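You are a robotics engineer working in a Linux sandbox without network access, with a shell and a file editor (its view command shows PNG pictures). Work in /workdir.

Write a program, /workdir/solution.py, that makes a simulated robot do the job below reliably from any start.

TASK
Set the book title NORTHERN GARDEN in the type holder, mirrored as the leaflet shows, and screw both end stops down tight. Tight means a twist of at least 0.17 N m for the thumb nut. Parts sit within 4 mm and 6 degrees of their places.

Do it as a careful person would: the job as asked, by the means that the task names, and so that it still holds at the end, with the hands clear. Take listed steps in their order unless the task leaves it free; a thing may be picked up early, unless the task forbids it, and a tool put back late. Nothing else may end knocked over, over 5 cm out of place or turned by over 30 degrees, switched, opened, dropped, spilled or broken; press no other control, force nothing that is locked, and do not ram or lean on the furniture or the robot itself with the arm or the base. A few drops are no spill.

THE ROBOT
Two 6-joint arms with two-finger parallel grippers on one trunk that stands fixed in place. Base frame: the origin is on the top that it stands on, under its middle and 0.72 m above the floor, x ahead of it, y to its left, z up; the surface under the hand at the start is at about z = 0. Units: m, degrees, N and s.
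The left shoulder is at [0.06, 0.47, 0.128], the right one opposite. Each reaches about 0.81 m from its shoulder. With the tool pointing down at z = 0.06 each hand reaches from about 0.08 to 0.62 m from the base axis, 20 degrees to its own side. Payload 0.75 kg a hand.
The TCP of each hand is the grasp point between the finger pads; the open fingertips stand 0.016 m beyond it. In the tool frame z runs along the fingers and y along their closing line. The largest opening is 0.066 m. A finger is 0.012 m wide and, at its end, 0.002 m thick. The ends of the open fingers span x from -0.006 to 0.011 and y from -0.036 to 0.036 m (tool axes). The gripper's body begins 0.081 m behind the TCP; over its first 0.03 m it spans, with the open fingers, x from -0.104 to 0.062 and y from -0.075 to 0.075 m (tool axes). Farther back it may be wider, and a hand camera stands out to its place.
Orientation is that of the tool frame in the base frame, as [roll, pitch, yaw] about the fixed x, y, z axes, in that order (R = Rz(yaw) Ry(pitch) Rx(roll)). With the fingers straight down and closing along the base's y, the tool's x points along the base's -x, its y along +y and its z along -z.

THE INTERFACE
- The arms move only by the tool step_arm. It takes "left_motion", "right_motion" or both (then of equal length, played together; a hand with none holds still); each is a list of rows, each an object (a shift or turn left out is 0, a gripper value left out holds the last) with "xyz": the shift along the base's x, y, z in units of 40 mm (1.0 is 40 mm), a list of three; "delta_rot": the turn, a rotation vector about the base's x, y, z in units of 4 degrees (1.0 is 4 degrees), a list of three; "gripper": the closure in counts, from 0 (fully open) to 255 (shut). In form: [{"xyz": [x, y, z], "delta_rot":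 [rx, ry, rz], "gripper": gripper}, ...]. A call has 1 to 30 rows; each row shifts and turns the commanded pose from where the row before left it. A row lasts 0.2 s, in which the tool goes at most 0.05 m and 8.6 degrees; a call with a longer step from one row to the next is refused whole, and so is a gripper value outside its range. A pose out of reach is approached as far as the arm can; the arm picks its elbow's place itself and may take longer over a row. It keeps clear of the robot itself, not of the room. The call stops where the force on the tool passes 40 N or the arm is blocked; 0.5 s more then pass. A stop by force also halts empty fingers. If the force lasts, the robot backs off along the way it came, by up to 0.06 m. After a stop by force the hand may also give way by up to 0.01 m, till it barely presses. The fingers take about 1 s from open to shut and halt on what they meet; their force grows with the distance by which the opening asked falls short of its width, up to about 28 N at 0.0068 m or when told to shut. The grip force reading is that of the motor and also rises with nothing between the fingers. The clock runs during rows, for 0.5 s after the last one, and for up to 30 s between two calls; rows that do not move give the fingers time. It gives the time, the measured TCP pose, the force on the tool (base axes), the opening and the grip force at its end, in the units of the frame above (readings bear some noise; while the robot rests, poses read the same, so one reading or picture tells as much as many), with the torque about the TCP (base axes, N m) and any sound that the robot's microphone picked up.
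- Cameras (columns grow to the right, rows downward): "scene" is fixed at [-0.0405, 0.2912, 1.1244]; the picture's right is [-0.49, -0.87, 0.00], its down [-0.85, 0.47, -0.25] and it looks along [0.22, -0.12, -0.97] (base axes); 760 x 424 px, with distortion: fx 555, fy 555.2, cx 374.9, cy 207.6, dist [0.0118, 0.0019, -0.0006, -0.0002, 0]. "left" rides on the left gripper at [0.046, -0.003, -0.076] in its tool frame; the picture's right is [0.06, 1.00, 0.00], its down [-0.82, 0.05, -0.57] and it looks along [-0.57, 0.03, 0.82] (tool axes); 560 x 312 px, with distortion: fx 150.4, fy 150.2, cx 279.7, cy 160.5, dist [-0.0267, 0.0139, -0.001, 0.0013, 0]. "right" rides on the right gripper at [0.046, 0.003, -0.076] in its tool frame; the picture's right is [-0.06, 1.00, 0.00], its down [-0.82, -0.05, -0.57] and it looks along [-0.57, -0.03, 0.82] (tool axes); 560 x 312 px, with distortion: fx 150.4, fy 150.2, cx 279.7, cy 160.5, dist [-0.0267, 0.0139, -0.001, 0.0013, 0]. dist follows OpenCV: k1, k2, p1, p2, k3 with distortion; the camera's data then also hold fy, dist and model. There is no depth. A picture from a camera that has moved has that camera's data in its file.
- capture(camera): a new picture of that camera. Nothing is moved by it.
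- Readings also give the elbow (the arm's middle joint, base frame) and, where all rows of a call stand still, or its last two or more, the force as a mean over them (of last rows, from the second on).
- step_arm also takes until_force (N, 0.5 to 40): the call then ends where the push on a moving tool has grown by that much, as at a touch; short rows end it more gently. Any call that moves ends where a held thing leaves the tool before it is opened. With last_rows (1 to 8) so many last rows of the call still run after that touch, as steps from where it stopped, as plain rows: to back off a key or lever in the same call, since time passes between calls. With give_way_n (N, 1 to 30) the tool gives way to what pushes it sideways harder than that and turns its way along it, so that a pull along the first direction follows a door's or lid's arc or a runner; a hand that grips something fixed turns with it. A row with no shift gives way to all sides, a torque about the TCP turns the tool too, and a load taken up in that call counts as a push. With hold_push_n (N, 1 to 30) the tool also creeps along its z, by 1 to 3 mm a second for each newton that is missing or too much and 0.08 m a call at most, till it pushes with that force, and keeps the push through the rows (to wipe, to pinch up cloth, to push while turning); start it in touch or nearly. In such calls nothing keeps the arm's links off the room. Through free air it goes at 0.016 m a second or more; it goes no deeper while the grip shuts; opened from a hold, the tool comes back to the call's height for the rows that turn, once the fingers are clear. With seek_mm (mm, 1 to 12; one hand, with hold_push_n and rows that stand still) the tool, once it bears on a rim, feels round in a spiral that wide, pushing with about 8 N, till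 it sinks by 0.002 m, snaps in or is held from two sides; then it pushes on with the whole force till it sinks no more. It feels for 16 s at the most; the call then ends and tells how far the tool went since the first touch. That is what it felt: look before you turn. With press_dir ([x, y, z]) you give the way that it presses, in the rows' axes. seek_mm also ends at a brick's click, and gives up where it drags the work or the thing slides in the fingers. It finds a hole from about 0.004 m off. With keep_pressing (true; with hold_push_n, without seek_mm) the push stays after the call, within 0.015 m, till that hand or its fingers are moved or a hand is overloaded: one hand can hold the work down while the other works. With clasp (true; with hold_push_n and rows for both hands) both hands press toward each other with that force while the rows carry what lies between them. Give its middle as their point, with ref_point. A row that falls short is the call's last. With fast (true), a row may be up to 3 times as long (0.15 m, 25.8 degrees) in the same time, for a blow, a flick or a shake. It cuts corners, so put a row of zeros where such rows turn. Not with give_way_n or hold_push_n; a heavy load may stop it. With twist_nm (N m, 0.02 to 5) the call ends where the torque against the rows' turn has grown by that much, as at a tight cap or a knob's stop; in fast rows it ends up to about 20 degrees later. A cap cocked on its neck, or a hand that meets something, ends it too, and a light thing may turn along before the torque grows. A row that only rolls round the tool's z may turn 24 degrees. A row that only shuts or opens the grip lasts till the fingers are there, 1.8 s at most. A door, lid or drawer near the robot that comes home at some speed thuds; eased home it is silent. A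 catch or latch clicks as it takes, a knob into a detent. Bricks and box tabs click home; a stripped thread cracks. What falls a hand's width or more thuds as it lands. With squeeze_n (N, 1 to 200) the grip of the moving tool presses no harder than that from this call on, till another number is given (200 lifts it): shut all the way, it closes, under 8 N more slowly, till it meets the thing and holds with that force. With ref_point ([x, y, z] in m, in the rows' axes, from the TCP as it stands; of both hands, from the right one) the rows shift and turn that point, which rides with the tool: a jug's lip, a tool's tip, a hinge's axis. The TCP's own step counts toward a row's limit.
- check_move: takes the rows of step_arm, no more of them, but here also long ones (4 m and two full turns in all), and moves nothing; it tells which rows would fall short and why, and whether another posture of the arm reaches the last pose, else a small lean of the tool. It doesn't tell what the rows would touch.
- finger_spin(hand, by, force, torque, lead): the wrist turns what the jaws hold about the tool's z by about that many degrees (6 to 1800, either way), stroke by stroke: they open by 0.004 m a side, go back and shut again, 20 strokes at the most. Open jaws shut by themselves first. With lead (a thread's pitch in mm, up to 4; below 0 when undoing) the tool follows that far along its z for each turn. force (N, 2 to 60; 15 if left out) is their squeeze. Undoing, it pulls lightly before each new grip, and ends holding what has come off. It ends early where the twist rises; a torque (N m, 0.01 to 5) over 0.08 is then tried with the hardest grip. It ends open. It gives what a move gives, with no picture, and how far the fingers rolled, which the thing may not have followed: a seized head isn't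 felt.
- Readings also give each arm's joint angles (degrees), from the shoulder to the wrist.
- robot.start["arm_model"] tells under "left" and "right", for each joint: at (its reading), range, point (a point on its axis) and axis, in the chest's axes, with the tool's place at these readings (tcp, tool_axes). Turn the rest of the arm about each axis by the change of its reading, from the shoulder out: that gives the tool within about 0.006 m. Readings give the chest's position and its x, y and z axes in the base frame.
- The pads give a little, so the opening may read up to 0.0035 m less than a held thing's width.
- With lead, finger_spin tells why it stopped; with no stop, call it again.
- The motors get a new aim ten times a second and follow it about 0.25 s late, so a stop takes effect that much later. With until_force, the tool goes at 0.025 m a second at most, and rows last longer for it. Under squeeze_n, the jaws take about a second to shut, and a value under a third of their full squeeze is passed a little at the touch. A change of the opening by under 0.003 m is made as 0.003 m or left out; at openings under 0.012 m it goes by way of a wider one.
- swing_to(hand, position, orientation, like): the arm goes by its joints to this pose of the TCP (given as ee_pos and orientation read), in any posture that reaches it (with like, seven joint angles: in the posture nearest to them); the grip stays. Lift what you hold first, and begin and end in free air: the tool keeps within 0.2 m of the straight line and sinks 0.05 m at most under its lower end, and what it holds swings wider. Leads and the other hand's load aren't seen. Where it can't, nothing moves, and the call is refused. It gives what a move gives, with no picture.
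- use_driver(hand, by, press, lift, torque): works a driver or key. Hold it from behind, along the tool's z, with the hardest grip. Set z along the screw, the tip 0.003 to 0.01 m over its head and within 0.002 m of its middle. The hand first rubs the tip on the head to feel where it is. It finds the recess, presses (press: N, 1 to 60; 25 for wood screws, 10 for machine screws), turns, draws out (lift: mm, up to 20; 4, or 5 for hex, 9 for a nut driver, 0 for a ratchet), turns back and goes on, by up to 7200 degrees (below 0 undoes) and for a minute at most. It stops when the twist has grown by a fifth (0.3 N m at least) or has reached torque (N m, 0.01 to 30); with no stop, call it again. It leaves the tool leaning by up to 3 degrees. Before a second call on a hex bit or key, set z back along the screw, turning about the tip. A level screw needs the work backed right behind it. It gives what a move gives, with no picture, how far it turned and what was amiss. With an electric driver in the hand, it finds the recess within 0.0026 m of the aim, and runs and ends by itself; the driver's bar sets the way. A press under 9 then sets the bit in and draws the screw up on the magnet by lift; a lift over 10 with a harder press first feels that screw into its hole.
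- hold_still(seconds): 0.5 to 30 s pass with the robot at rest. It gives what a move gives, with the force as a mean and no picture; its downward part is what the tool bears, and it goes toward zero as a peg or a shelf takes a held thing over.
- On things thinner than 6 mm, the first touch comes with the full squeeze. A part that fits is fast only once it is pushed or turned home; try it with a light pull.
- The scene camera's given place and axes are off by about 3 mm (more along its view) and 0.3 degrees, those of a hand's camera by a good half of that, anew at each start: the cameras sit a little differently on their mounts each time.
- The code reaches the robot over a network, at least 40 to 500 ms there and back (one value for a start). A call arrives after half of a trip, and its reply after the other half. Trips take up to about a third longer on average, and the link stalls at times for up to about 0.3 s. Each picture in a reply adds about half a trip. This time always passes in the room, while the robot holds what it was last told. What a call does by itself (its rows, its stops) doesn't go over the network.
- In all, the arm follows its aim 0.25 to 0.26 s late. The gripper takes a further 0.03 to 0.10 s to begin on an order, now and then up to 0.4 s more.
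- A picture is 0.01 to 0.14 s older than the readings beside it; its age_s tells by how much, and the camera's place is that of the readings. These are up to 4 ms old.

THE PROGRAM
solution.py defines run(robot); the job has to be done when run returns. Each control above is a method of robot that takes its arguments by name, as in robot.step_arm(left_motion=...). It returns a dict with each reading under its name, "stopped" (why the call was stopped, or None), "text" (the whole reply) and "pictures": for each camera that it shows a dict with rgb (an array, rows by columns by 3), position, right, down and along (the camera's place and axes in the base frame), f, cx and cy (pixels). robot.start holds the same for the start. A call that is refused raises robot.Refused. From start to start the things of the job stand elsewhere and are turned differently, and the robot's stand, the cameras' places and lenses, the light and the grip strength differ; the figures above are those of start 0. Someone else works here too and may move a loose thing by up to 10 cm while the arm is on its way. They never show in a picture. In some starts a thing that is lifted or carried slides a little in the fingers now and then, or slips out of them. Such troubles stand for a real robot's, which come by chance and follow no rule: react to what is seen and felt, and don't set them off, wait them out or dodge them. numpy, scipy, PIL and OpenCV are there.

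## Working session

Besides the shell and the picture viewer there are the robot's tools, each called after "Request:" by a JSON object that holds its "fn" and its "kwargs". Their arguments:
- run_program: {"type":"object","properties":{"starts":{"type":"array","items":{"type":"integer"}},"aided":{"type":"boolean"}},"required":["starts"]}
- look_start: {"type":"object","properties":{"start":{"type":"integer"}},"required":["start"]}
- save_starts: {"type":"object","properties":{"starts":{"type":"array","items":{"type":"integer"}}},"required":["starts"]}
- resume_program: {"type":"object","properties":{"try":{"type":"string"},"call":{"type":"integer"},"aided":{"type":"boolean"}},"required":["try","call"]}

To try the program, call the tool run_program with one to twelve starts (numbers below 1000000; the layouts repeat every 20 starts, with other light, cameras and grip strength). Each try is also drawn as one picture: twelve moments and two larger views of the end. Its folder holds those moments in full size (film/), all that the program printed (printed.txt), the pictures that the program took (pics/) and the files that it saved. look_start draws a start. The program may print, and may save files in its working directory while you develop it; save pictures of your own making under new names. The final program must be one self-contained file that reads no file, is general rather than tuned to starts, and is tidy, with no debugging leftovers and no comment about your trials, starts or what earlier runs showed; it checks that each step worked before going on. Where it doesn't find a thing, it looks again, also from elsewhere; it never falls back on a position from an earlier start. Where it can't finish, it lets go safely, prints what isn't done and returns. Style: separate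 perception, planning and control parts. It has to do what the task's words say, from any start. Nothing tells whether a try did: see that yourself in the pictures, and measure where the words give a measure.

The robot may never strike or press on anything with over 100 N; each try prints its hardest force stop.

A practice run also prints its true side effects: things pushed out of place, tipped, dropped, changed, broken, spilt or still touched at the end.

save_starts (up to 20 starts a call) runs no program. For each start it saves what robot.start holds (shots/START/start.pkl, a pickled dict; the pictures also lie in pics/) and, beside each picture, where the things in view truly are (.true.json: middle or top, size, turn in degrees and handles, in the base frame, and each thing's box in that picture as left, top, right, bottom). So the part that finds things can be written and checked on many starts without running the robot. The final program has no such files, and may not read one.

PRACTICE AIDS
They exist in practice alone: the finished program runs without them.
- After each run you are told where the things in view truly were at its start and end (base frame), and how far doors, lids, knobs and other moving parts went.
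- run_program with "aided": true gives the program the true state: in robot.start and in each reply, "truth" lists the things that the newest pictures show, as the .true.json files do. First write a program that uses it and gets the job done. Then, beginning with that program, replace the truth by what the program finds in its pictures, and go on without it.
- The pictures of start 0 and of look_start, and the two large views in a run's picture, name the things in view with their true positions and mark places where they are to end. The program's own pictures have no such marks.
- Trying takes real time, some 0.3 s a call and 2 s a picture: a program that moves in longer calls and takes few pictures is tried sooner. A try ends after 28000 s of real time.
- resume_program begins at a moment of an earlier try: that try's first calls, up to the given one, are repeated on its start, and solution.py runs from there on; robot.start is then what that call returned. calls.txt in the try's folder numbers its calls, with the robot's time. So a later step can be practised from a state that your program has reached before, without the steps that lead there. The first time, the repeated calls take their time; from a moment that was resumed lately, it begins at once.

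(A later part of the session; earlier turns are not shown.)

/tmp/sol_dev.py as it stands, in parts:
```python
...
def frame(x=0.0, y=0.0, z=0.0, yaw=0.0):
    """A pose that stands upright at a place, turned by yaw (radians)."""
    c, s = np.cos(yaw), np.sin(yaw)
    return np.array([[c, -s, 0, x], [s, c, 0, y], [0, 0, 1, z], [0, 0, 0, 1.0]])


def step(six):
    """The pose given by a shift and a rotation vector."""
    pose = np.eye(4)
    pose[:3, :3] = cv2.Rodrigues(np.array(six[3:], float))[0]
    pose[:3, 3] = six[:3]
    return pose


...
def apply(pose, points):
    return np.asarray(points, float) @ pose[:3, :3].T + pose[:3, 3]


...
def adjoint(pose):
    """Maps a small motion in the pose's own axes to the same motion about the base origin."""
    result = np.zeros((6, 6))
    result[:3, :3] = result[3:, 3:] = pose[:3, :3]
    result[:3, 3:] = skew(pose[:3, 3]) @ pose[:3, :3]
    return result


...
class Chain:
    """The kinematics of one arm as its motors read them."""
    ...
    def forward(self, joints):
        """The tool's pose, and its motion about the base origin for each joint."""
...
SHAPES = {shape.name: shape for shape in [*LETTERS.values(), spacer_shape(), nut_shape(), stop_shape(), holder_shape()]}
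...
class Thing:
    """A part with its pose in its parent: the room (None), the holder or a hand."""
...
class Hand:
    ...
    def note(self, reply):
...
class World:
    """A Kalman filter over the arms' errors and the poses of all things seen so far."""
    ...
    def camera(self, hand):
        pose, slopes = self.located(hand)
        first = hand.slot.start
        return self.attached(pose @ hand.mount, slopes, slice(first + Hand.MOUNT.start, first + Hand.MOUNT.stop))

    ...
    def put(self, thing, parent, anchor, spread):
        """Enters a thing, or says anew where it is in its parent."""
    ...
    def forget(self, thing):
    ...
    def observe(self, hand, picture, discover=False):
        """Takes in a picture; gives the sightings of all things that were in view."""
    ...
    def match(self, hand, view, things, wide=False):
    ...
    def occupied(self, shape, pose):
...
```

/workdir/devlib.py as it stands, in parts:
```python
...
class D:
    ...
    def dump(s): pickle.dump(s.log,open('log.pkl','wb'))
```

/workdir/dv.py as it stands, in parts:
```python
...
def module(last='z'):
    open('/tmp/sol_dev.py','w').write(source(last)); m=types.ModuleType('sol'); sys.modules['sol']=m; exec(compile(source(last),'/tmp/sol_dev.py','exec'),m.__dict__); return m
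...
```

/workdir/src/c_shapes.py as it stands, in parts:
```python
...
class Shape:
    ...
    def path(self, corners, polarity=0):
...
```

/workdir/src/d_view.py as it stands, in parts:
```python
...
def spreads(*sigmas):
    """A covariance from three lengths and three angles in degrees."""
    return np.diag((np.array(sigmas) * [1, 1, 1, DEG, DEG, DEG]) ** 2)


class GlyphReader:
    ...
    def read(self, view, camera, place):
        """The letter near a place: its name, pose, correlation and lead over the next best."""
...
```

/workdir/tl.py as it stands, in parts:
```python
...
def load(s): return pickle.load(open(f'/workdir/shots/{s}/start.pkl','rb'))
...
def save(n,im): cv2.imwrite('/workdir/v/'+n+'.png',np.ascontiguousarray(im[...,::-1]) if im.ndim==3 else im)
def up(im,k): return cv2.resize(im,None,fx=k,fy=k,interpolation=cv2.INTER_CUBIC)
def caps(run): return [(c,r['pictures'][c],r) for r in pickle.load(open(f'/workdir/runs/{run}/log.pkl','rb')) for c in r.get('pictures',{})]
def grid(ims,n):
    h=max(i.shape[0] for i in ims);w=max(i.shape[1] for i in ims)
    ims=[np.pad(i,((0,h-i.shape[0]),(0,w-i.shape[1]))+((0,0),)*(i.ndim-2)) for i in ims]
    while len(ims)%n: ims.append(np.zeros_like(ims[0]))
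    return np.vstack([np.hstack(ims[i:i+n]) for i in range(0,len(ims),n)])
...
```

```bash
cd /workdir && cat dv.py ed.py tp.py tq.py; cat /tmp/t2.py
```

```text
import sys,glob,time,types,pickle
import numpy as np, cv2
from tl import load,save,up,grid,caps
np.set_printoptions(precision=2,suppress=True,linewidth=190)
def source(last='z'): return ''.join(open(f).read() for f in sorted(glob.glob('/workdir/src/?_*.py')) if f.split('/')[-1][0]<=last)
def module(last='z'):
    open('/tmp/sol_dev.py','w').write(source(last)); m=types.ModuleType('sol'); sys.modules['sol']=m; exec(compile(source(last),'/tmp/sol_dev.py','exec'),m.__dict__); return m
def draw(S,W,hand,sight,k=2.5,rows=190):
    im=up((255*(W.view.rgb/255.)**.7).astype('u1'),k); cam=W.camera(hand)
    for t,s in sight.items():
        if t.slot is None and t.name!='finger': rel=s.relative
        else: rel=W.relative(cam,t)[0]
        px=W.view.project(S.apply(rel,s.points))
        for u,f in zip(px,getattr(s,'fits',np.zeros(len(px)))): cv2.circle(im,tuple(int(round(v*4)) for v in (u+.5)*k-.5),3,(0,255,255) if f>.5 and W.good(s) else (255,0,0),-1,cv2.LINE_AA,2)
        if len(px): cv2.putText(im,f'{t.name[:2]}{s.quality:.2f}',tuple(int(v) for v in px.max(0)*k),0,.4,(255,255,0) if W.good(s) else (255,0,255))
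    return im[:int(rows*k)]
def show(S,W):
    print('; '.join(f"{t.name}({p[0,3]:.1f},{p[1,3]:.1f},{np.degrees(S.heading(p)):.1f})x{t.seen}" for t in sorted(W.things,key=lambda t:t.name) for p in [W.pose(t)]))
def sub(f,a,b):
    f='/workdir/src/'+f; s=open(f).read(); assert s.count(a)==1,(f,a,s.count(a)); open(f,'w').write(s.replace(a,b))
def between(f,a,b,new):
    f='/workdir/src/'+f; s=open(f).read(); assert s.count(a)==1,(a,s.count(a)); i=s.index(a); j=s.index(b,i+len(a)) if b else len(s); open(f,'w').write(s[:i]+new+s[j:])
from dv import *
S=module('e'); run=sys.argv[1]; shown=[int(a) for a in sys.argv[2:]]
st=load(int(run.split('start')[1])); W=S.World(st); ims=[]
for k,(h,p,r) in enumerate(caps(run)):
    t=time.time(); hand=W.hands[h]; hand.note(r['state']); n=set(W.things); s=W.observe(hand,p,discover=True)
    print(k,h[0],f'{time.time()-t:.1f}s',' '.join(f"{'+' if t not in n and t.name!='finger' else ''}{t.name[:2]}{'' if W.good(x) else '!'}{int(x.quality*100)}" for t,x in s.items()))
    if k in shown: ims.append(draw(S,W,hand,s,2))
show(S,W)
if ims: save('a',grid(ims,1 if len(ims)<4 else 2))
from dv import *
from geo import LET
S=module('e')
for run in sys.argv[1:]:
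    st=load(int(run.split('start')[1])); W=S.World(st); out=[]
    for k,(h,p,r) in enumerate(caps(run)):
        hand=W.hands[h]; hand.note(r['state']); x0=W.state[:46].copy(); n=set(W.things); s=W.observe(hand,p,discover=True)
        a=W.located(hand)[0]; x1=W.state[:46].copy(); W.state[:46]=x0; b=W.located(hand)[0]; W.state[:46]=x1; d=S.difference(a,b)
        bad=' '.join(f"{t.name[:2]}!{int(x.quality*100)}" for t,x in s.items() if not W.good(x) and t.name!='finger')
        out.append(f"{k}{h[0]}:{np.linalg.norm(d[:3]):.1f}/{np.degrees(np.linalg.norm(d[3:])):.1f}"+(f'[{bad}]' if bad else ''))
    print(run,' '.join(out)); P=[];Q=[];ya=[];miss=[];used=set()
    TR={**{k.replace('_',' '):v for k,v in LET.items()},'holder':[(220,15)],'stop':[(328,110),(328,40)],'nut':[(328,-40),(328,-95)]}
    for n,ps in TR.items():
        for q in ps:
            c=[t for t in W.things if t.name==n and np.linalg.norm(W.pose(t)[:2,3]-q)<18]
            if c: P.append(W.pose(c[0])[:2,3]);Q.append(q);ya.append(0 if n=='nut' else np.degrees(S.wrap(S.heading(W.pose(c[0])),np.pi)));used.add(c[0])
            else: miss.append((n,q))
    P,Q=np.array(P)@[1,1j],np.array(Q)@[1,1j]; c=np.polyfit(Q,P,1); e=abs(np.polyval(c,Q)-P); ya=np.array(ya)-np.degrees(np.angle(c[0]))
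    print('   scale',round(abs(c[0]),4),'err rms/max',e.std().round(2),e.max().round(2),'yaw',ya.std().round(2),abs(ya).max().round(1),'missing',miss,'extra',[(t.name,W.pose(t)[:2,3].round()) for t in W.things if t not in used],flush=True)
import pickle
class Arm:
    SLACK=np.radians([0.17,1.05,0.5,0.15,0.15,0.12])
    SCATTER=np.radians([0.04,0.15,0.08,0.08,0.08,0.05])
    def __init__(s,robot,side):
        s.robot,s.side=robot,side; s.chain=Chain(robot.start,side); s.log=[]; s.note(robot.start)
        s.command=s.chain.solve(pointing_down(*(s.read[:3,3]+[0,0,8])),s.joints); s.offset=s.command-s.joints
    def note(s,r):
        s.reply=r; s.read=read_pose(r,s.side); s.joints=s.chain.solve(s.read,np.radians(r[s.side+'_joint angles'])[Chain.USED])
    def send(s,cmds,goal,sg,tag,grip=None,**o):
        rows=[]; last=s.chain.forward(s.command)[0]
        for c in cmds:
            p=s.chain.forward(c)[0]; d=difference(p,last); last=p
            n=int(max(1,np.ceil(np.linalg.norm(d[:3])/48),np.ceil(np.linalg.norm(d[3:])/(8.4*DEG))))
            rows+=[dict(xyz=(d[:3]/n/40).tolist(),delta_rot=(d[3:]/n/4/DEG).tolist()) for _ in range(n)]
        if grip is not None: rows[0]['gripper']=grip
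        q0=s.joints;c0=s.command
        for k in range(0,len(rows),30): s.note(s.robot.step_arm(**{s.side+'_motion':rows[k:k+30]},**o))
        s.command=cmds[-1]
        s.log.append(dict(q0=q0,q=s.joints,c0=c0,c=s.command,goal=goal,sg=sg,tag=tag,r={k:v for k,v in s.reply.items() if k.startswith(s.side) or k in('time','stopped')}))
    def glide(s,goal,speed=25):
        d=difference(goal,s.read); n=int(max(1,np.ceil(np.linalg.norm(d[:3])/speed),np.ceil(np.linalg.norm(d[3:])/(7*DEG))))
        qs=[s.joints]
        for k in range(n): qs.append(s.chain.solve(moved(s.read,d*(k+1)/n),qs[-1]))
        v=np.diff(qs,axis=0); sg=np.clip(v/np.radians(.03),-1,1)
        cmds=[qs[0]+s.offset+sg[0]*s.SLACK]+[q+s.offset+g*s.SLACK for q,g in zip(qs[1:],sg)]
        s.send(cmds+cmds[-1:]*4,qs[-1],sg[-1],'g'); s.offset+=.8*(qs[-1]-s.joints)
    def settle(s,goal,tol,tries=14):
        tol=np.array(tol)*[1,1,1,DEG,DEG,DEG]; hist=[]
        for k in range(tries):
            T,M=s.chain.forward(s.joints); J=np.linalg.inv(adjoint(T))@M/tol[:,None]
            e=difference(inverse(s.read)@goal,np.eye(4))/tol; hist.append(round(abs(e).max(),1))
            if abs(e).max()<1: break
            best=None
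            for use in itertools.product((False,True),repeat=6):
                use=np.array(use)
                if not use.any(): continue
                dq=np.zeros(6); dq[use]=np.linalg.lstsq(J[:,use],e,rcond=None)[0]
                cost=((J@dq-e)**2).sum()+((J[:,use]*s.SCATTER[use])**2).sum()
                if best is None or cost<best[0]: best=(cost,dq)
            dq=best[1]; sg=np.sign(dq); q0=s.joints; aim=q0+dq
            c=aim+s.offset+sg*s.SLACK
            s.send([c]*4,aim,sg,'s'); miss=aim-s.joints
            stuck=(sg!=0)&((s.joints-q0)*sg<.25*abs(dq))
            s.offset+=np.where(stuck,sg*np.maximum(abs(miss),.3*s.SLACK),np.where(sg!=0,.8,1.)*miss)
        print(s.side,np.round(goal[:3,3]),[float(x) for x in hist])
def run(robot):
    A={h:Arm(robot,h) for h in SIDES}; rng=np.random.default_rng(0)
    for h,sg in(('left',1),('right',-1)): A[h].glide(pointing_down(250,sg*330,200))
    for h,sg in(('left',1),('right',-1)):
        a=A[h]
        for x,y,yaw in[(240,300,-90),(240,50,-90),(175,220,-90),(200,-30,90),(305,220,90),(240,20,-90),(175,330,-90),(240,120,90)]:
            a.glide(pointing_down(x,sg*y,135,yaw*DEG)); g=pointing_down(x,sg*y,120,yaw*DEG); a.glide(g); a.settle(g,[1.5,1.5,1.5,.7,.7,.7])
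            g=pointing_down(x+rng.normal(),sg*y+rng.normal(),105,yaw*DEG); a.glide(g,8); a.settle(g,[.6,.2,.6,.4,.6,.25])
        a.glide(pointing_down(250,sg*330,200))
    pickle.dump({h:A[h].log for h in A},open('arm.pkl','wb'))
```

```bash
cd /workdir && sed -n 255,310p src/d_view.py; head -8 src/e_world.py; cat tl.py; cat solution.py | tail -70; ls runs
```

```text
        oddness = cv2.GaussianBlur(colours.max(axis=2) - 2 * greenness, (0, 0), 4)
        oddness -= cv2.morphologyEx(oddness, cv2.MORPH_OPEN, cv2.getStructuringElement(cv2.MORPH_ELLIPSE, (37, 37)))
        peaks = (oddness == cv2.dilate(oddness, np.ones((19, 19)))) & (oddness > 20) & valid
        eye = self.camera[:3, 3]
        for _, row, column in sorted(zip(-oddness[peaks], *np.nonzero(peaks)))[:40]:
            ray = places[row, column] - eye
            red, _, blue = colours[max(row - 3, 0):row + 4, max(column - 3, 0):column + 4].mean(axis=(0, 1))
            if blue > 1.35 * red:
                options = ["stop"]
            else:
                options = [SPACER, "nut"]
                place = eye + ray * (TRAY + LETTER_HEIGHT - eye[2]) / ray[2]
                name, pose, score, _ = self.reader.read(self.view, self.camera, place)
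                if score > 0.65:
                    name, pose, score, _ = self.reader.read(self.view, self.camera, apply(pose, (0, 0, LETTER_HEIGHT)))
                if score > 0.82:
                    yield LETTERS[name], pose
                    continue
            for name in options:
                yield SHAPES[name], self.best_turn(SHAPES[name], ray)

    def best_turn(self, shape, ray):
        eye = self.camera[:3, 3]
        middle = np.mean(shape.face, axis=0)
        place = eye + ray * (TRAY + middle[2] - eye[2]) / ray[2]
        yaws = {"stop": np.arange(0, 360, 12), SPACER: np.arange(0, 180, 10), "nut": [0]}[shape.name]
        slack = 6.0 if shape.name == "stop" else 2.0
        best = (-1.0, frame(*place[:2], TRAY))
        for yaw in yaws:
            trial = Sighting(self.view, shape, self.back @ frame(*place, yaw * DEG) @ frame(*-middle))
            if trial.usable:
                score = trial.search(spreads(slack, slack, 0, 0, 0, 0))
                pose = self.camera @ trial.relative
                score *= 0.3 + self.right_colour(shape, pose)
                best = max(best, (score, pose), key=lambda b: b[0])
        return best[1]

    def on_tray(self, pose):
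        """Whether much of the ground round a place is green."""
        ring = [(24 * np.cos(t), 24 * np.sin(t), 0) for t in np.arange(16) * np.pi / 8]
        pixels = self.view.project(apply(self.back @ pose, ring))
        red, green, blue = self.view.sample(pixels[None])[0].T
        return np.mean(((green > 1.06 * red) & (2 * green > 1.08 * (red + blue)))[self.view.clear(pixels)].tolist() or 0) > 0.35

    def right_colour(self, shape, pose):
        """The share of a part's face that has the part's colour."""
        colours = self.view.sample(self.view.project(apply(self.back @ pose, shape.face))[None])[0] + 1
        red, green, blue = colours.T
        if shape.name == "stop":
            return np.mean((blue > 1.45 * red) & (blue > 1.15 * green))
        level = np.median(green)
        return np.mean((np.abs(green / level - 1) < 0.13) & (np.abs(2 * green / (red + blue) - 1) < 0.07)
                       & (np.abs(blue / red - 1) < 0.2) & (level > 70))


class Thing:
    """A part with its pose in its parent: the room (None), the holder or a hand."""

    def __init__(self, shape):
        self.shape, self.name = shape, shape.name
        self.parent, self.anchor, self.slot = None, np.eye(4), None
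import pickle, numpy as np, cv2, json
def load(s): return pickle.load(open(f'/workdir/shots/{s}/start.pkl','rb'))
def KD(p): return np.array([[p['f'],0,p['cx']],[0,p.get('fy',p['f']),p['cy']],[0,0,1.]]), np.array(p['dist'],float)
def Rc(p): return np.array([p['right'],p['down'],p['along']],float)
def proj(p,X):
    X=np.asarray(X,float).reshape(-1,3); c=(X-p['position'])@Rc(p).T
    K,D=KD(p); return cv2.projectPoints(c,np.zeros(3),np.zeros(3),K,D)[0].reshape(-1,2)
def ray(p,uv):
    K,D=KD(p); n=cv2.undistortPoints(np.asarray(uv,float).reshape(-1,1,2),K,D).reshape(-1,2)
    return np.c_[n,np.ones(len(n))]@Rc(p)
def onz(p,uv,z):
    r=ray(p,uv); o=np.array(p['position']); return o+r*((z-o[2])/r[:,2:3])
def tri(obs):
    A=np.zeros((3,3));b=np.zeros(3)
    for p,uv in obs:
        r=ray(p,uv)[0]; r/=np.linalg.norm(r); M=np.eye(3)-np.outer(r,r); A+=M; b+=M@p['position']
    return np.linalg.solve(A,b)
def save(n,im): cv2.imwrite('/workdir/v/'+n+'.png',np.ascontiguousarray(im[...,::-1]) if im.ndim==3 else im)
def up(im,k): return cv2.resize(im,None,fx=k,fy=k,interpolation=cv2.INTER_CUBIC)
def caps(run): return [(c,r['pictures'][c],r) for r in pickle.load(open(f'/workdir/runs/{run}/log.pkl','rb')) for c in r.get('pictures',{})]
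def grid(ims,n):
    h=max(i.shape[0] for i in ims);w=max(i.shape[1] for i in ims)
    ims=[np.pad(i,((0,h-i.shape[0]),(0,w-i.shape[1]))+((0,0),)*(i.ndim-2)) for i in ims]
    while len(ims)%n: ims.append(np.zeros_like(ims[0]))
    return np.vstack([np.hstack(ims[i:i+n]) for i in range(0,len(ims),n)])
from scipy.spatial.transform import Rotation as Rot
def tcp(st,h): return np.array(st[h+'_ee_pos']),Rot.from_euler('xyz',st[h+'_orientation'],degrees=True).as_matrix()
def intool(p,st,h):
    t,R=tcp(st,h); q=dict(p); q['position']=R.T@(p['position']-t)
    for k in('right','down','along'): q[k]=R.T@p[k]
    return q
        self.points = 1000 * (np.array(model["point"])[self.USED] + chest)
        self.tool = np.eye(4)
        self.tool[:3, :3] = Rotation.from_matrix(np.array(model["tool_axes"]).T).as_matrix()
        self.tool[:3, 3] = 1000 * (model["tcp"] + chest)
        self.shoulder = self.points[1]

    def forward(self, joints):
        """The tool's pose, and its motion about the base origin for each joint."""
        pose, motions = np.eye(4), np.empty((6, 6))
        for j in range(6):
            axis, point = pose[:3, :3] @ self.axes[j], apply(pose, self.points[j])
            motions[:3, j], motions[3:, j] = skew(point) @ axis, axis
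            turn = step(np.r_[0, 0, 0, axis * (joints[j] - self.rest[j])])
            turn[:3, 3] = point - turn[:3, :3] @ point
            pose = turn @ pose
        return pose @ self.tool, motions

    def solve(self, goal, joints, forward=None):
        """Joint angles near the given ones that reach the goal, or None."""
        joints = np.array(joints, float)
        for _ in range(40):
            pose, motions = (forward or self.forward)(joints)
            error = difference(goal, pose)
            if np.abs(error * [1, 1, 1, 200, 200, 200]).max() < 0.005:
                return joints
            change = np.linalg.solve(adjoint(frame(*-pose[:3, 3])) @ motions, error)
            joints += change * min(1.0, 0.4 / np.abs(change).max())
            joints[2] = max(joints[2], 0.5 * DEG)
        return None
import pickle
class Arm:
    SLACK=np.radians([0.17,1.1,0.45,0.2,0.2,0.05])
    def __init__(s,robot,side):
        s.robot,s.side=robot,side; s.chain=Chain(robot.start,side); s.log=[]; s.note(robot.start); s.command=s.joints.copy(); s.offset=np.zeros(6)
    def note(s,r):
        s.reply=r; s.read=read_pose(r,s.side); s.joints=s.chain.solve(s.read,np.radians(r[s.side+'_joint angles'])[Chain.USED])
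    def send(s,cmds,grip=None,**o):
        rows=[]; last=s.chain.forward(s.command)[0]
        for c in cmds:
            p=s.chain.forward(c)[0]; d=difference(p,last); last=p
            n=int(max(1,np.ceil(np.linalg.norm(d[:3])/48),np.ceil(np.linalg.norm(d[3:])/(8.4*DEG))))
            rows+=[dict(xyz=(d[:3]/n/40).tolist(),delta_rot=(d[3:]/n/4/DEG).tolist()) for _ in range(n)]
        if grip is not None: rows[0]['gripper']=grip
        q0=s.joints
        for k in range(0,len(rows),30): s.note(s.robot.step_arm(**{s.side+'_motion':rows[k:k+30]},**o))
        s.command=cmds[-1]
        s.log.append(dict(q0=q0,q=s.joints,c=s.command,cmds=cmds,r={k:v for k,v in s.reply.items() if k.startswith(s.side) or k in('time','stopped')}))
    def glide(s,goal,speed=25):
        d=difference(goal,s.read); n=int(max(1,np.ceil(np.linalg.norm(d[:3])/speed),np.ceil(np.linalg.norm(d[3:])/(7*DEG))))
        qs=[s.joints]
        for k in range(n): qs.append(s.chain.solve(moved(s.read,d*(k+1)/n),qs[-1]))
        v=np.diff(qs,axis=0); sg=np.clip(v/np.radians(.03),-1,1)
        cmds=[qs[0]+s.offset+sg[0]*s.SLACK]+[q+s.offset+g*s.SLACK for q,g in zip(qs[1:],sg)]
        s.send(cmds+cmds[-1:]*3); s.offset+=.8*(qs[-1]-s.joints)*(abs(qs[-1]-qs[0])>.3*DEG)
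        e=difference(goal,s.read)
    def cap(s):
        r=s.robot.capture(camera=s.side); r['state']={k:v for k,v in s.reply.items() if k not in('pictures','truth')}; return r
def run(robot):
    A={h:Arm(robot,h) for h in SIDES}; log=[]
    for h,sg in(('left',1),('right',-1)): A[h].glide(pointing_down(250,sg*330,200))
    for h,sg in(('left',1),('right',-1)):
        a=A[h]
        for x,y,z,yaw in[(350,270,150,0),(270,270,150,0),(190,270,150,0),(190,50,150,0),(270,50,150,0),(350,50,150,0),(320,50,100,-90),(230,50,100,-90),(200,220,90,-90),(270,270,90,-90),(270,220,110,0),(240,220,90,90),(230,30,100,90),(320,50,90,90),(250,330,200,0)]:
            a.glide(pointing_down(x,sg*y,z,yaw*DEG))
            if z<200: log.append(a.cap())
        a.glide(pointing_down(420,sg*100,150))
        for g in (0,120,200):
            a.send([a.command]*5,grip=g); log.append(a.cap())
        a.send([a.command],grip=0); a.glide(pointing_down(250,sg*330,200))
    pickle.dump(log,open('log.pkl','wb')); pickle.dump({h:A[h].log for h in A},open('arm.pkl','wb'))
002_start1
003_start0
004_start0
005_start0
005_start3
006_start0
007_start1
008_start1
009_start1
010_start1
011_start13
011_start18
011_start19
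011_start2
011_start8
```

View /workdir/start0/pics/000_scene.png

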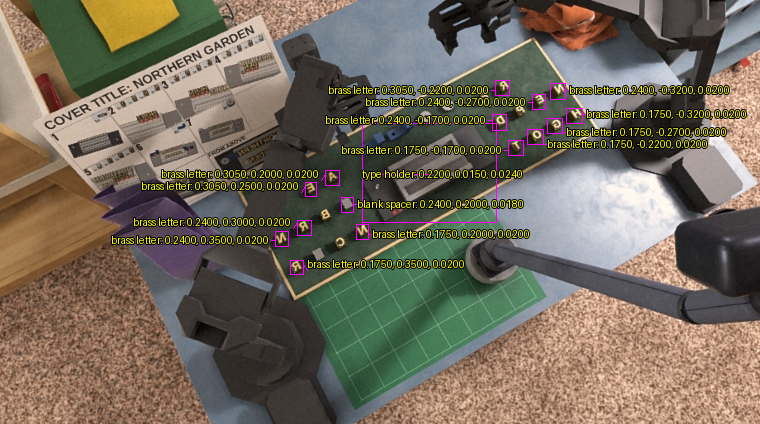

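```bash
cd /workdir && ls -lt v | head -50; ls runs/011_start2 runs/011_start2/pics | head -60; nproc; free -g
```

```text
total 18672
-rw-r--r-- 1 agent agent  642458 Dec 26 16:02 a.png
-rw-r--r-- 1 agent agent 3204345 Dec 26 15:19 b.png
-rw-r--r-- 1 agent agent 3043977 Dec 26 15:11 c.png
-rw-r--r-- 1 agent agent 1241219 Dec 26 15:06 m18.png
-rw-r--r-- 1 agent agent 3584041 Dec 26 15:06 m12.png
-rw-r--r-- 1 agent agent 3747665 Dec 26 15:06 m6.png
-rw-r--r-- 1 agent agent 3640225 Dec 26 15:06 m0.png
runs/011_start2:
arm.pkl
calls.txt
film
film.png
log.pkl
pics
printed.txt
solution.py

runs/011_start2/pics:
000_left.json
000_left.png
000_right.json
000_right.png
000_scene.json
000_scene.png
005_left.json
005_left.png
007_left.json
007_left.png
010_left.json
010_left.png
012_left.json
012_left.png
015_left.json
015_left.png
017_left.json
017_left.png
020_left.json
020_left.png
022_left.json
022_left.png
025_left.json
025_left.png
027_left.json
027_left.png
030_left.json
030_left.png
032_left.json
032_left.png
035_left.json
035_left.png
037_left.json
037_left.png
043_left.json
043_left.png
045_left.json
045_left.png
047_left.json
047_left.png
053_right.json
053_right.png
055_right.json
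055_right.png
057_right.json
057_right.png
060_right.json
060_right.png
062_right.json
2
               total        used        free      shared  buff/cache   available
Mem:               3           0           3           0           0           3
Swap:              0           0           0
```

```bash
cd /workdir && cat > /tmp/v1.py <<'E'
import sys; sys.path.insert(0,'/workdir')
from dv import *
c=caps('011_start2')
ims=[up((255*(p['rgb']/255.)**.7).astype('u1')[:230],1.6) for h,p,r in [c[i] for i in (4,6,7,8,12,13,15,16)]]
save('a',grid(ims,2))
E
python /tmp/v1.py; cat shots/0/pics/*scene.true.json 2>/dev/null | head -c 2500; ls shots/0 shots/0/pics
```

```text
{"time_s": 0.0, "things": [{"name": "type holder", "centre": [0.22, 0.015, 0.024], "size": [0.27, 0.1, 0.032], "yaw": -90.0, "tilt": 0, "foot_top_z": [0.008, 0.04], "box": [362, 123, 496, 222]}, {"name": "brass letter", "centre": [0.175, 0.2, 0.02], "size": [0.018, 0.021, 0.023], "yaw": -90.0, "tilt": 0, "foot_top_z": [0.008, 0.031], "box": [356, 224, 368, 239]}, {"name": "brass letter", "centre": [0.175, -0.22, 0.02], "size": [0.019, 0.021, 0.023], "yaw": -90.0, "tilt": 0, "foot_top_z": [0.008, 0.031], "box": [527, 129, 543, 144]}, {"name": "brass letter", "centre": [0.175, 0.35, 0.02], "size": [0.017, 0.021, 0.023], "yaw": -90.0, "tilt": 0, "foot_top_z": [0.008, 0.031], "box": [290, 260, 303, 274]}, {"name": "brass letter", "centre": [0.175, -0.17, 0.02], "size": [0.016, 0.021, 0.023], "yaw": -90.0, "tilt": 0, "foot_top_z": [0.008, 0.031], "box": [508, 140, 523, 155]}, {"name": "brass letter", "centre": [0.175, -0.32, 0.02], "size": [0.017, 0.021, 0.023], "yaw": -90.0, "tilt": 0, "foot_top_z": [0.008, 0.031], "box": [566, 108, 582, 123]}, {"name": "brass letter", "centre": [0.305, 0.25, 0.02], "size": [0.015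, 0.021, 0.023], "yaw": -90.0, "tilt": 0, "foot_top_z": [0.008, 0.031], "box": [305, 182, 316, 196]}, {"name": "brass letter", "centre": [0.24, 0.3, 0.02], "size": [0.017, 0.021, 0.023], "yaw": -90.0, "tilt": 0, "foot_top_z": [0.008, 0.031], "box": [297, 220, 311, 235]}, {"name": "brass letter", "centre": [0.24, 0.35, 0.02], "size": [0.018, 0.021, 0.023], "yaw": -90.0, "tilt": 0, "foot_top_z": [0.008, 0.031], "box": [275, 231, 288, 246]}, {"name": "blank spacer", "centre": [0.24, 0.2, 0.018], "size": [0.016, 0.021, 0.02], "yaw": -90.0, "tilt": 0, "foot_top_z": [0.008, 0.028], "box": [341, 197, 353, 212]}, {"name": "brass letter", "centre": [0.175, -0.27, 0.02], "size": [0.018, 0.021, 0.023], "yaw": -90.0, "tilt": 0, "foot_top_z": [0.008, 0.031], "box": [547, 118, 562, 133]}, {"name": "brass letter", "centre": [0.305, 0.2, 0.02], "size": [0.019, 0.021, 0.023], "yaw": -90.0, "tilt": 0, "foot_top_z": [0.008, 0.031], "box": [325, 170, 339, 185]}, {"name": "brass letter", "centre": [0.305, -0.22, 0.02], "size": [0.017, 0.021, 0.023], "yaw": -90.0, "tilt": 0, "foot_top_z": [0.008, 0.031], "box": [495, 80, 509, 95]}, {"name": "brass letter", "centre": [0.24, -0.17, 0.02], "size": [0.018, 0.021, 0.023], "yaw": -90.0, "tilt": 0, "foot_top_z": [0.008, 0.031], "box": [492, 114, 506, 130]}, {"name": "brass letter", "centre": [0.24, -0.27, 0.02], "size": [0.015, 0shots/0:
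pics
start.pkl

shots/0/pics:
000_left.json
000_left.png
000_left.true.json
000_right.json
000_right.png
000_right.true.json
000_scene.json
000_scene.png
000_scene.true.json
```

View /workdir/v/a.png

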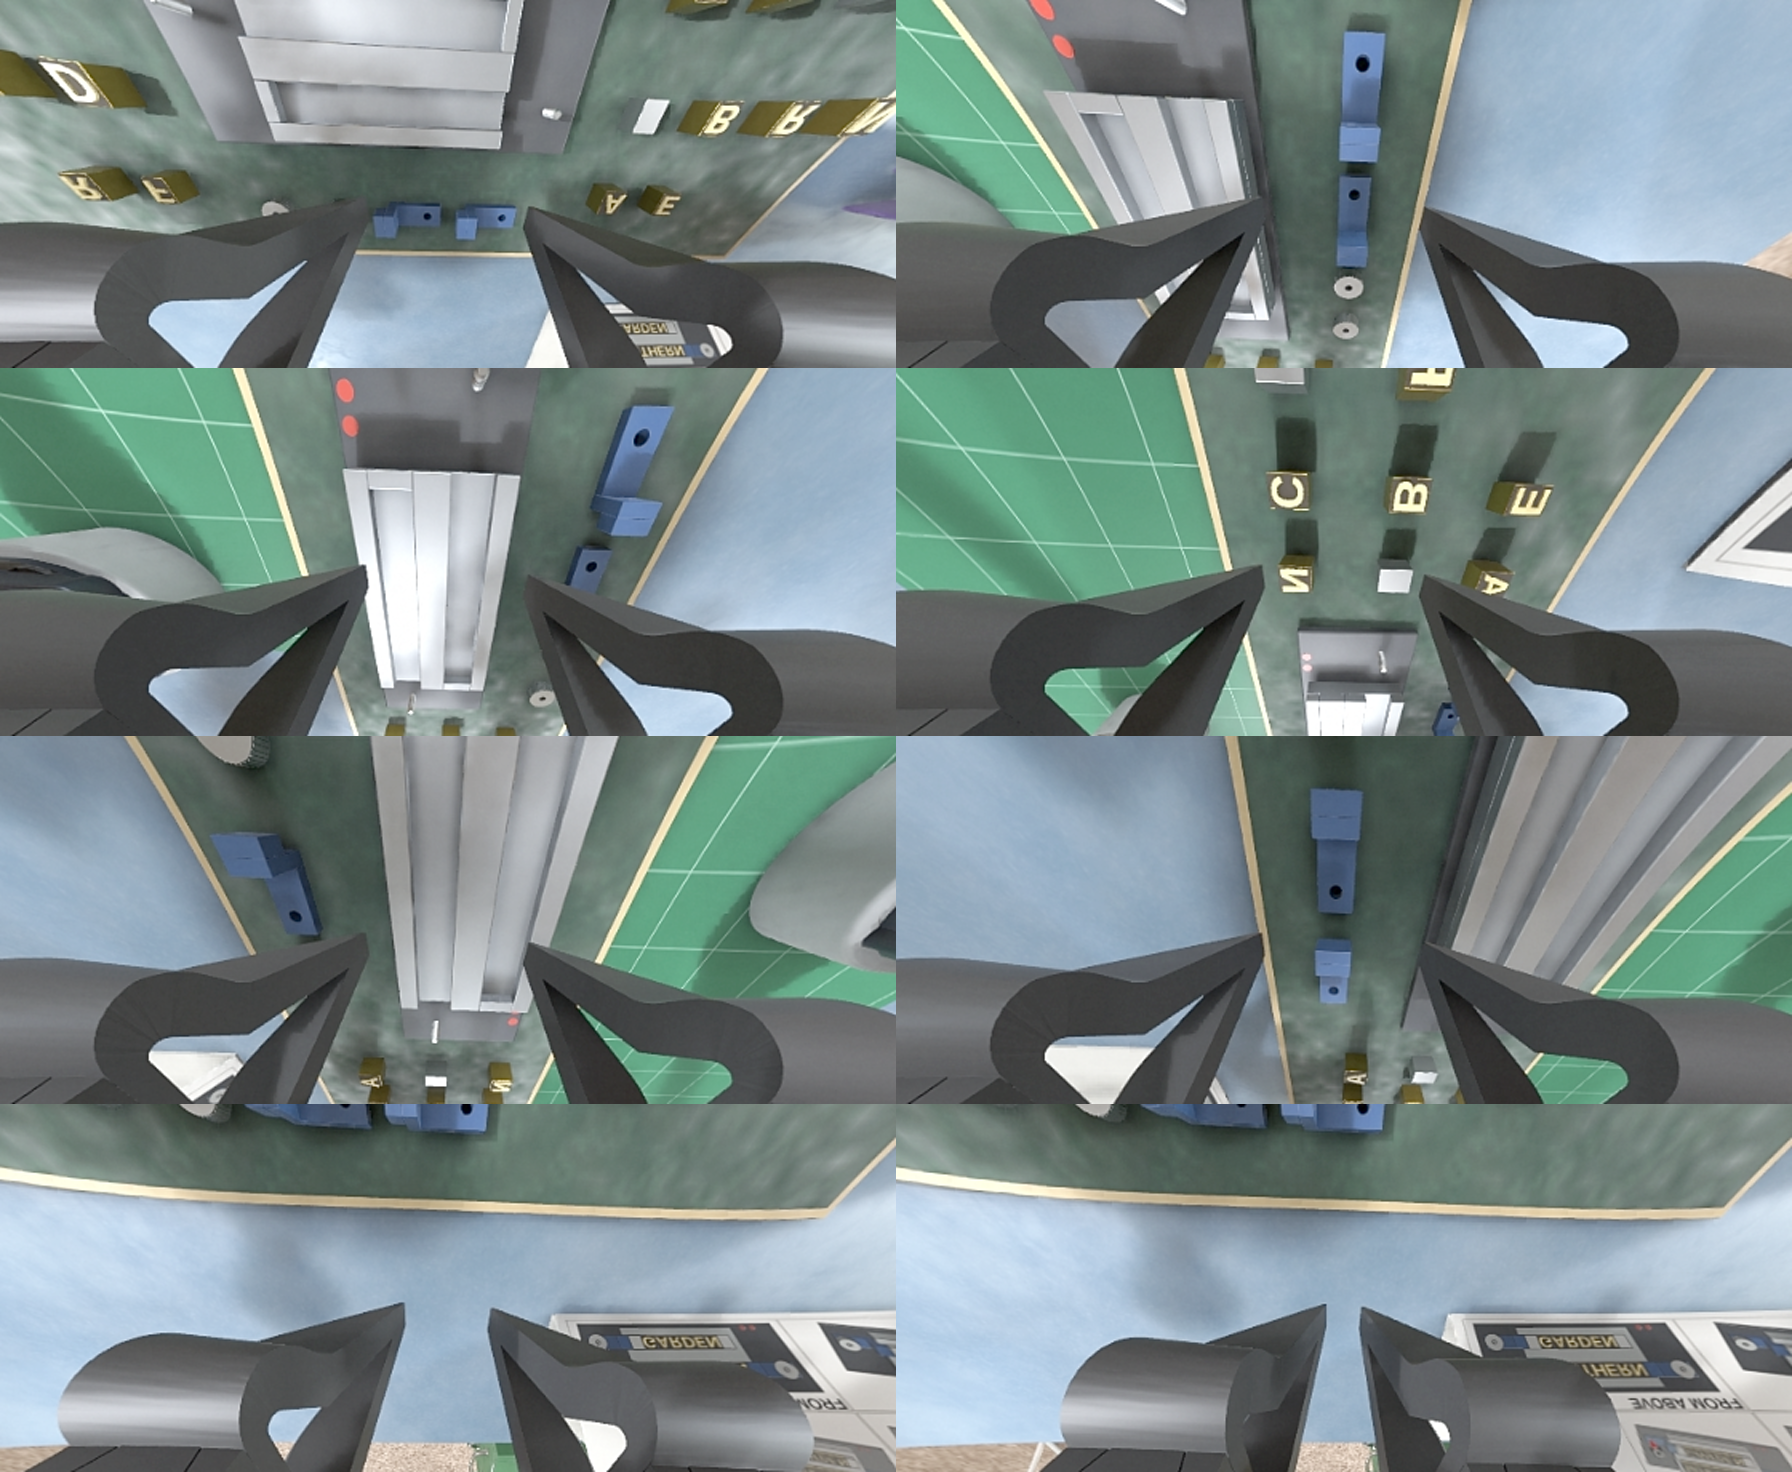

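```bash
cd /workdir && cat > /tmp/sag.py <<'E'
import sys; sys.path.insert(0,'/workdir')
from dv import *
S=module('a')
def feats(ch,q):
    T,M=ch.forward(q); Jz=(S.adjoint(S.frame(*-T[:3,3]))@M)[2]
    # elbow lever
    ax=M[3:,1]; 
    pose=np.eye(4)
    for j in range(2):
        a,p=pose[:3,:3]@ch.axes[j],S.apply(pose,ch.points[j]); t=S.step(np.r_[0,0,0,a*(q[j]-ch.rest[j])]); t[:3,3]=p-t[:3,:3]@p; pose=t@pose
    el=S.apply(pose,ch.points[2]); le=np.cross(ax,el-ch.shoulder)[2]
    return Jz,le
for run in ['011_start2','011_start8','011_start13','011_start18','011_start19']:
    st=load(int(run.split('start')[1])); L=pickle.load(open(f'runs/{run}/arm.pkl','rb'))
    for h in L:
        ch=S.Chain(st,h); X=[];Y=[];SG=[]
        for e in L[h]:
            c=np.array([e['q0']]+list(e['cmds']))
            if len(c)<7 or abs(e['q']-e['q0']).max()<.01: continue
            v=c[-4]-c[-5]; sg=np.where(abs(v)>np.radians(.1),np.sign(v),0)
            Jz,le=feats(ch,e['q']); X.append([Jz[1],Jz[2],le]); Y.append(np.degrees(e['c']-e['q'])); SG.append(sg)
        X,Y,SG=map(np.array,(X,Y,SG)); out=''
        for j in range(6):
            ok=SG[:,j]!=0
            A=np.c_[SG[:,j],np.ones(len(X))]
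            if j in(1,2): A=np.c_[A,X[:,j-1]/400]
            if ok.sum()<5: out+=' | -'; continue
            c=np.linalg.lstsq(A[ok],Y[ok,j],rcond=None)[0]; out+=f' | {np.round(c,2)} {np.std(A[ok]@c-Y[ok,j]):.2f}'
        print(run[4:],h[0],out)
print(X[:5])
E
python /tmp/sag.py
```

```text
start2 l  | [0.04 0.03] 0.45 | [0.88 1.82 1.7 ] 0.45 | [0.69 5.15 7.74] 0.56 | [ 1.23 -0.12] 0.31 | [ 0.41 -0.47] 0.70 | [-0.08 -0.04] 0.76
start2 r  | [ 0.19 -0.09] 0.49 | [1.23 2.8  2.49] 0.44 | [0.95 3.66 5.36] 0.53 | [ 1.2  -0.01] 0.48 | [ 0.74 -0.95] 0.74 | [ 0.23 -0.04] 0.82
start8 l  | [ 0.08 -0.01] 0.43 | [0.99 1.87 1.94] 0.37 | [0.75 3.21 4.72] 0.41 | [ 1.15 -0.17] 0.48 | [ 0.49 -0.62] 0.65 | [-0.07  0.03] 0.68
start8 r  | [0.17 0.06] 0.52 | [1.18 2.39 1.97] 0.41 | [1.05 6.86 9.85] 0.51 | [ 1.12 -0.33] 0.81 | [ 0.88 -1.  ] 0.71 | [0.14 0.03] 0.91
start13 l  | [0.03 0.11] 0.44 | [1.03 1.79 1.89] 0.30 | [0.63 3.   4.36] 0.38 | [ 1.04 -0.01] 0.49 | [ 0.37 -0.58] 0.62 | [-0.05  0.02] 0.73
start13 r  | [ 0.18 -0.07] 0.49 | [1.22 2.53 2.55] 0.39 | [0.92 1.8  2.24] 0.45 | [ 1.07 -0.22] 0.60 | [ 0.71 -1.13] 0.62 | [ 0.24 -0.06] 0.82
start18 l  | [ 0.06 -0.02] 0.31 | [0.83 1.11 1.34] 0.42 | [0.62 4.27 6.08] 0.56 | [ 0.81 -0.03] 0.41 | [ 0.48 -0.42] 0.67 | [-0.01 -0.04] 0.52
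start18 r  | [0.18 0.01] 0.62 | [1.35 2.98 2.57] 0.48 | [1.11 6.56 9.2 ] 0.58 | [0.89 0.04] 0.79 | [ 0.91 -1.15] 0.78 | [ 0.15 -0.05] 0.97
start19 l  | [0.03 0.07] 0.39 | [1.18 2.25 2.25] 0.29 | [0.77 2.46 3.51] 0.37 | [ 1.22 -0.31] 0.51 | [ 0.55 -0.8 ] 0.70 | [-0.12  0.05] 0.71
start19 r  | [0.16 0.08] 0.58 | [1.31 2.75 2.47] 0.44 | [1.09 5.84 7.97] 0.55 | [1.29 0.08] 0.53 | [ 0.84 -1.15] 0.83 | [0.2  0.17] 0.89
[[-233.3  -302.17   68.87]
 [-348.79 -285.53  -63.26]
 [-290.91 -290.27   -0.65]
 [-238.07 -293.25   55.18]
 [-438.15 -288.6  -149.55]]
```

```bash
cd /workdir && cat > /tmp/sag2.py <<'E'
import sys; sys.path.insert(0,'/workdir')
from dv import *
S=module('a')
exec(open('/tmp/sag.py').read().split("for run in")[0].split("S=module('a')")[1])
for run in ['010_start1','011_start2','011_start8','011_start13','011_start18','011_start19']:
    st=load(int(run.split('start')[1])); L=pickle.load(open(f'runs/{run}/arm.pkl','rb'))
    for h in L:
        ch=S.Chain(st,h); A=[];Y=[];J=[];K=[]
        for k,e in enumerate(L[h]):
            if 'cmds' in e:
                c=np.array([e['q0']]+list(e['cmds']))
                if len(c)<7 or abs(e['q']-e['q0']).max()<.01: continue
                v=c[-4]-c[-5]; sg=np.where(abs(v)>np.radians(.1),np.sign(v),0)
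            else:
                if e['tag']!='g': continue
                sg=np.where(abs(e['sg'])>.99,e['sg'],0)
            Jz,le=feats(ch,e['q']); T,M=ch.forward(e['c']); Ji=np.linalg.inv(S.adjoint(S.frame(*-T[:3,3]))@M)
            R=T[:3,:3]
            for j in range(6):
                if sg[j]==0: continue
                a=np.zeros(16); a[j]=sg[j]; a[6:9]=np.degrees(Ji[j,:3]); a[9:12]=Ji[j,3:]@R
                if j==1: a[12]=Jz[1]/400; a[13]=le/400
                if j==2: a[14]=Jz[2]/400
                if j==3: a[15]=1
                A.append(a); Y.append(np.degrees(e['c']-e['q'])[j]); J.append(j); K.append(k)
        A,Y,J,K=map(np.array,(A,Y,J,K)); c=np.linalg.lstsq(A,Y,rcond=None)[0]; r=A@c-Y
        print(run[4:],h[0],c[:6],c[6:12],c[12:],np.array([r[J==j].std() for j in range(6)]))
E
python /tmp/sag2.py
```

```text
Traceback (most recent call last):
  File "/tmp/sag2.py", line 6, in <module>
    st=load(int(run.split('start')[1])); L=pickle.load(open(f'runs/{run}/arm.pkl','rb'))
                                                       ~~~~^^^^^^^^^^^^^^^^^^^^^^^^^^^^
FileNotFoundError: [Errno 2] No such file or directory: 'runs/010_start1/arm.pkl'
```

```bash
cd /workdir && ls runs/010_start1 runs/009_start1 runs/008_start1 | grep -v '^$' | tr '\n' ' '; sed -i "s/'010_start1',//" /tmp/sag2.py; python /tmp/sag2.py
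```

```text
runs/008_start1: calls.txt film film.png pics printed.txt solution.py runs/009_start1: arm.pkl calls.txt film film.png pics printed.txt solution.py runs/010_start1: calls.txt film film.png out.pkl pics printed.txt solution.py start2 l [0.21 0.81 0.35 0.03 0.05 0.25] [ 1.   -1.27 -7.15 -0.93  0.81  0.12] [0.95 0.3  0.54 0.04] [0.16 0.2  0.25 0.07 0.29 0.23]
start2 r [0.19 1.01 0.45 0.16 0.24 0.28] [ 1.66  1.06 -9.48  1.    0.77  0.1 ] [0.71 1.03 0.54 0.  ] [0.19 0.27 0.37 0.11 0.23 0.2 ]
start8 l [0.2  0.89 0.52 0.09 0.27 0.2 ] [ 0.62  0.27 -7.03 -0.88  0.68 -0.03] [ 0.66  0.7   0.8  -0.02] [0.15 0.19 0.25 0.15 0.22 0.17]
start8 r [ 0.19  0.88  0.4  -0.08  0.21  0.2 ] [  1.53   2.45 -10.82   1.13   0.89   0.02] [ 1.26 -0.17  0.34 -0.  ] [0.1  0.2  0.25 0.15 0.23 0.14]
start13 l [0.17 0.97 0.42 0.14 0.07 0.23] [-0.16 -0.86 -6.82 -0.75  0.75  0.13] [ 0.73  0.77  0.55 -0.03] [0.18 0.16 0.2  0.12 0.16 0.27]
start13 r [ 0.14  0.95  0.5  -0.02  0.14  0.27] [ 0.24 -0.27 -9.34  0.96  0.85  0.09] [0.66 0.87 0.65 0.03] [0.16 0.22 0.28 0.14 0.28 0.22]
start18 l [0.17 0.84 0.43 0.14 0.28 0.25] [ 0.15 -0.54 -5.84 -0.64  0.79  0.06] [ 1.03  0.03  0.4  -0.04] [0.1  0.22 0.28 0.12 0.21 0.16]
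start18 r [0.2  1.   0.37 0.1  0.09 0.22] [  1.53   2.87 -11.46   1.09   1.1   -0.  ] [ 1.28  0.25  0.03 -0.01] [0.13 0.28 0.33 0.15 0.3  0.22]
start19 l [0.17 1.07 0.52 0.15 0.13 0.17] [ 0.02 -0.19 -7.87 -0.93  0.65  0.1 ] [ 0.5   1.18  0.75 -0.09] [0.15 0.17 0.21 0.14 0.2  0.23]
start19 r [0.16 0.99 0.47 0.02 0.12 0.26] [  1.19   1.7  -11.09   1.2    0.93   0.2 ] [ 1.16  0.27  0.18 -0.04] [0.13 0.21 0.25 0.17 0.21 0.2 ]
```

```bash
cd /workdir && cat > /tmp/nul.py <<'E'
import sys; sys.path.insert(0,'/workdir')
from dv import *
S=module('e'); rng=np.random.default_rng(0)
st=load(1); print(np.degrees(S.Chain(st,'left').range).T)
rows=[]
for run in ['011_start13','011_start18','011_start19']:
    st=load(int(run.split('start')[1])); W=S.World(st); W.forget=lambda t:None
    for k,(h,p,r) in enumerate(caps(run)):
        hand=W.hands[h]; hand.note(r['state']); n=set(W.things); s=W.observe(hand,p,discover=True)
        cam=W.camera(hand)[0]
        def steep(t):
            d=cam[:3,3]-W.pose(t)[:3,3]-[0,0,20]; return np.degrees(np.arctan2(np.hypot(*d[:2]),d[2]))
        for t,x in s.items():
            if t in n and t is not W.holder: rows.append((1,t.name,x.quality,x.share,x.grain,steep(t)))
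        fakes=[]
        for i in range(40):
            name=rng.choice(list('NORTHEGAD ')+['nut','stop']); pose=S.frame(rng.uniform(140,350),rng.uniform(-330,360),8,rng.uniform(0,6))
            if min([np.linalg.norm(W.pose(t)[:2,3]-pose[:2,3]) for t in W.things])>32 and not W.occupied(S.SHAPES[name],pose) and abs(pose[1,3]-15)>160:
                fakes.append(W.put(S.Thing(S.SHAPES[name]),None,pose,S.spreads(.3,.3,0,0,0,.5)))
        for t,x in W.match(hand,W.view,fakes,wide=True).items(): rows.append((0,t.name,x.quality,x.share,x.grain,steep(t)))
        for t in fakes: S.World.forget(W,t)
pickle.dump(rows,open('/tmp/nul.pkl','wb'))
for kind in ['L',' ','nut','stop']:
    for real in (1,0):
        for lo,hi in((0,30),(30,45),(45,55),(55,90)):
            q=[r[2] for r in rows if r[0]==real and (r[1]==kind or kind=='L' and len(r[1])==1 and r[1]!=' ') and r[3]>.5 and r[4]<1.8 and lo<=r[5]<hi]
            if q: print(repr(kind),real,lo,len(q),np.percentile(q,[0,5,50,95,100]))
E
python /tmp/nul.py
```

```text
[[-175. -104.    2. -175. -105. -175.]
 [ 175.   70.  178.  175.  126.  175.]]
'L' 1 0 102 [0.63 0.7  0.86 0.97 0.97]
'L' 1 30 46 [0.6  0.63 0.87 0.97 0.97]
'L' 1 45 24 [0.41 0.53 0.73 0.92 0.96]
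'L' 1 55 1 [0.39 0.39 0.39 0.39 0.39]
'L' 0 0 24 [0.   0.01 0.12 0.37 0.52]
'L' 0 30 16 [0.03 0.04 0.14 0.28 0.28]
'L' 0 45 3 [0.13 0.14 0.2  0.29 0.3 ]
' ' 1 30 1 [0.98 0.98 0.98 0.98 0.98]
' ' 1 45 1 [0.97 0.97 0.97 0.97 0.97]
' ' 0 0 1 [0.26 0.26 0.26 0.26 0.26]
' ' 0 30 1 [0.31 0.31 0.31 0.31 0.31]
'nut' 1 0 20 [0.11 0.82 0.93 0.98 0.98]
'nut' 1 30 13 [0.86 0.88 0.93 0.98 0.98]
'nut' 1 45 3 [0.95 0.96 0.97 0.98 0.98]
'nut' 0 0 5 [0.05 0.06 0.13 0.22 0.25]
'nut' 0 30 1 [0.08 0.08 0.08 0.08 0.08]
'nut' 0 45 4 [0.22 0.22 0.26 0.29 0.29]
'stop' 1 0 10 [0.34 0.5  0.74 0.89 0.91]
'stop' 1 30 9 [0.32 0.38 0.73 0.91 0.92]
'stop' 1 45 2 [0.44 0.47 0.69 0.9  0.93]
'stop' 1 55 1 [0.87 0.87 0.87 0.87 0.87]
'stop' 0 0 4 [0.15 0.16 0.23 0.28 0.28]
```

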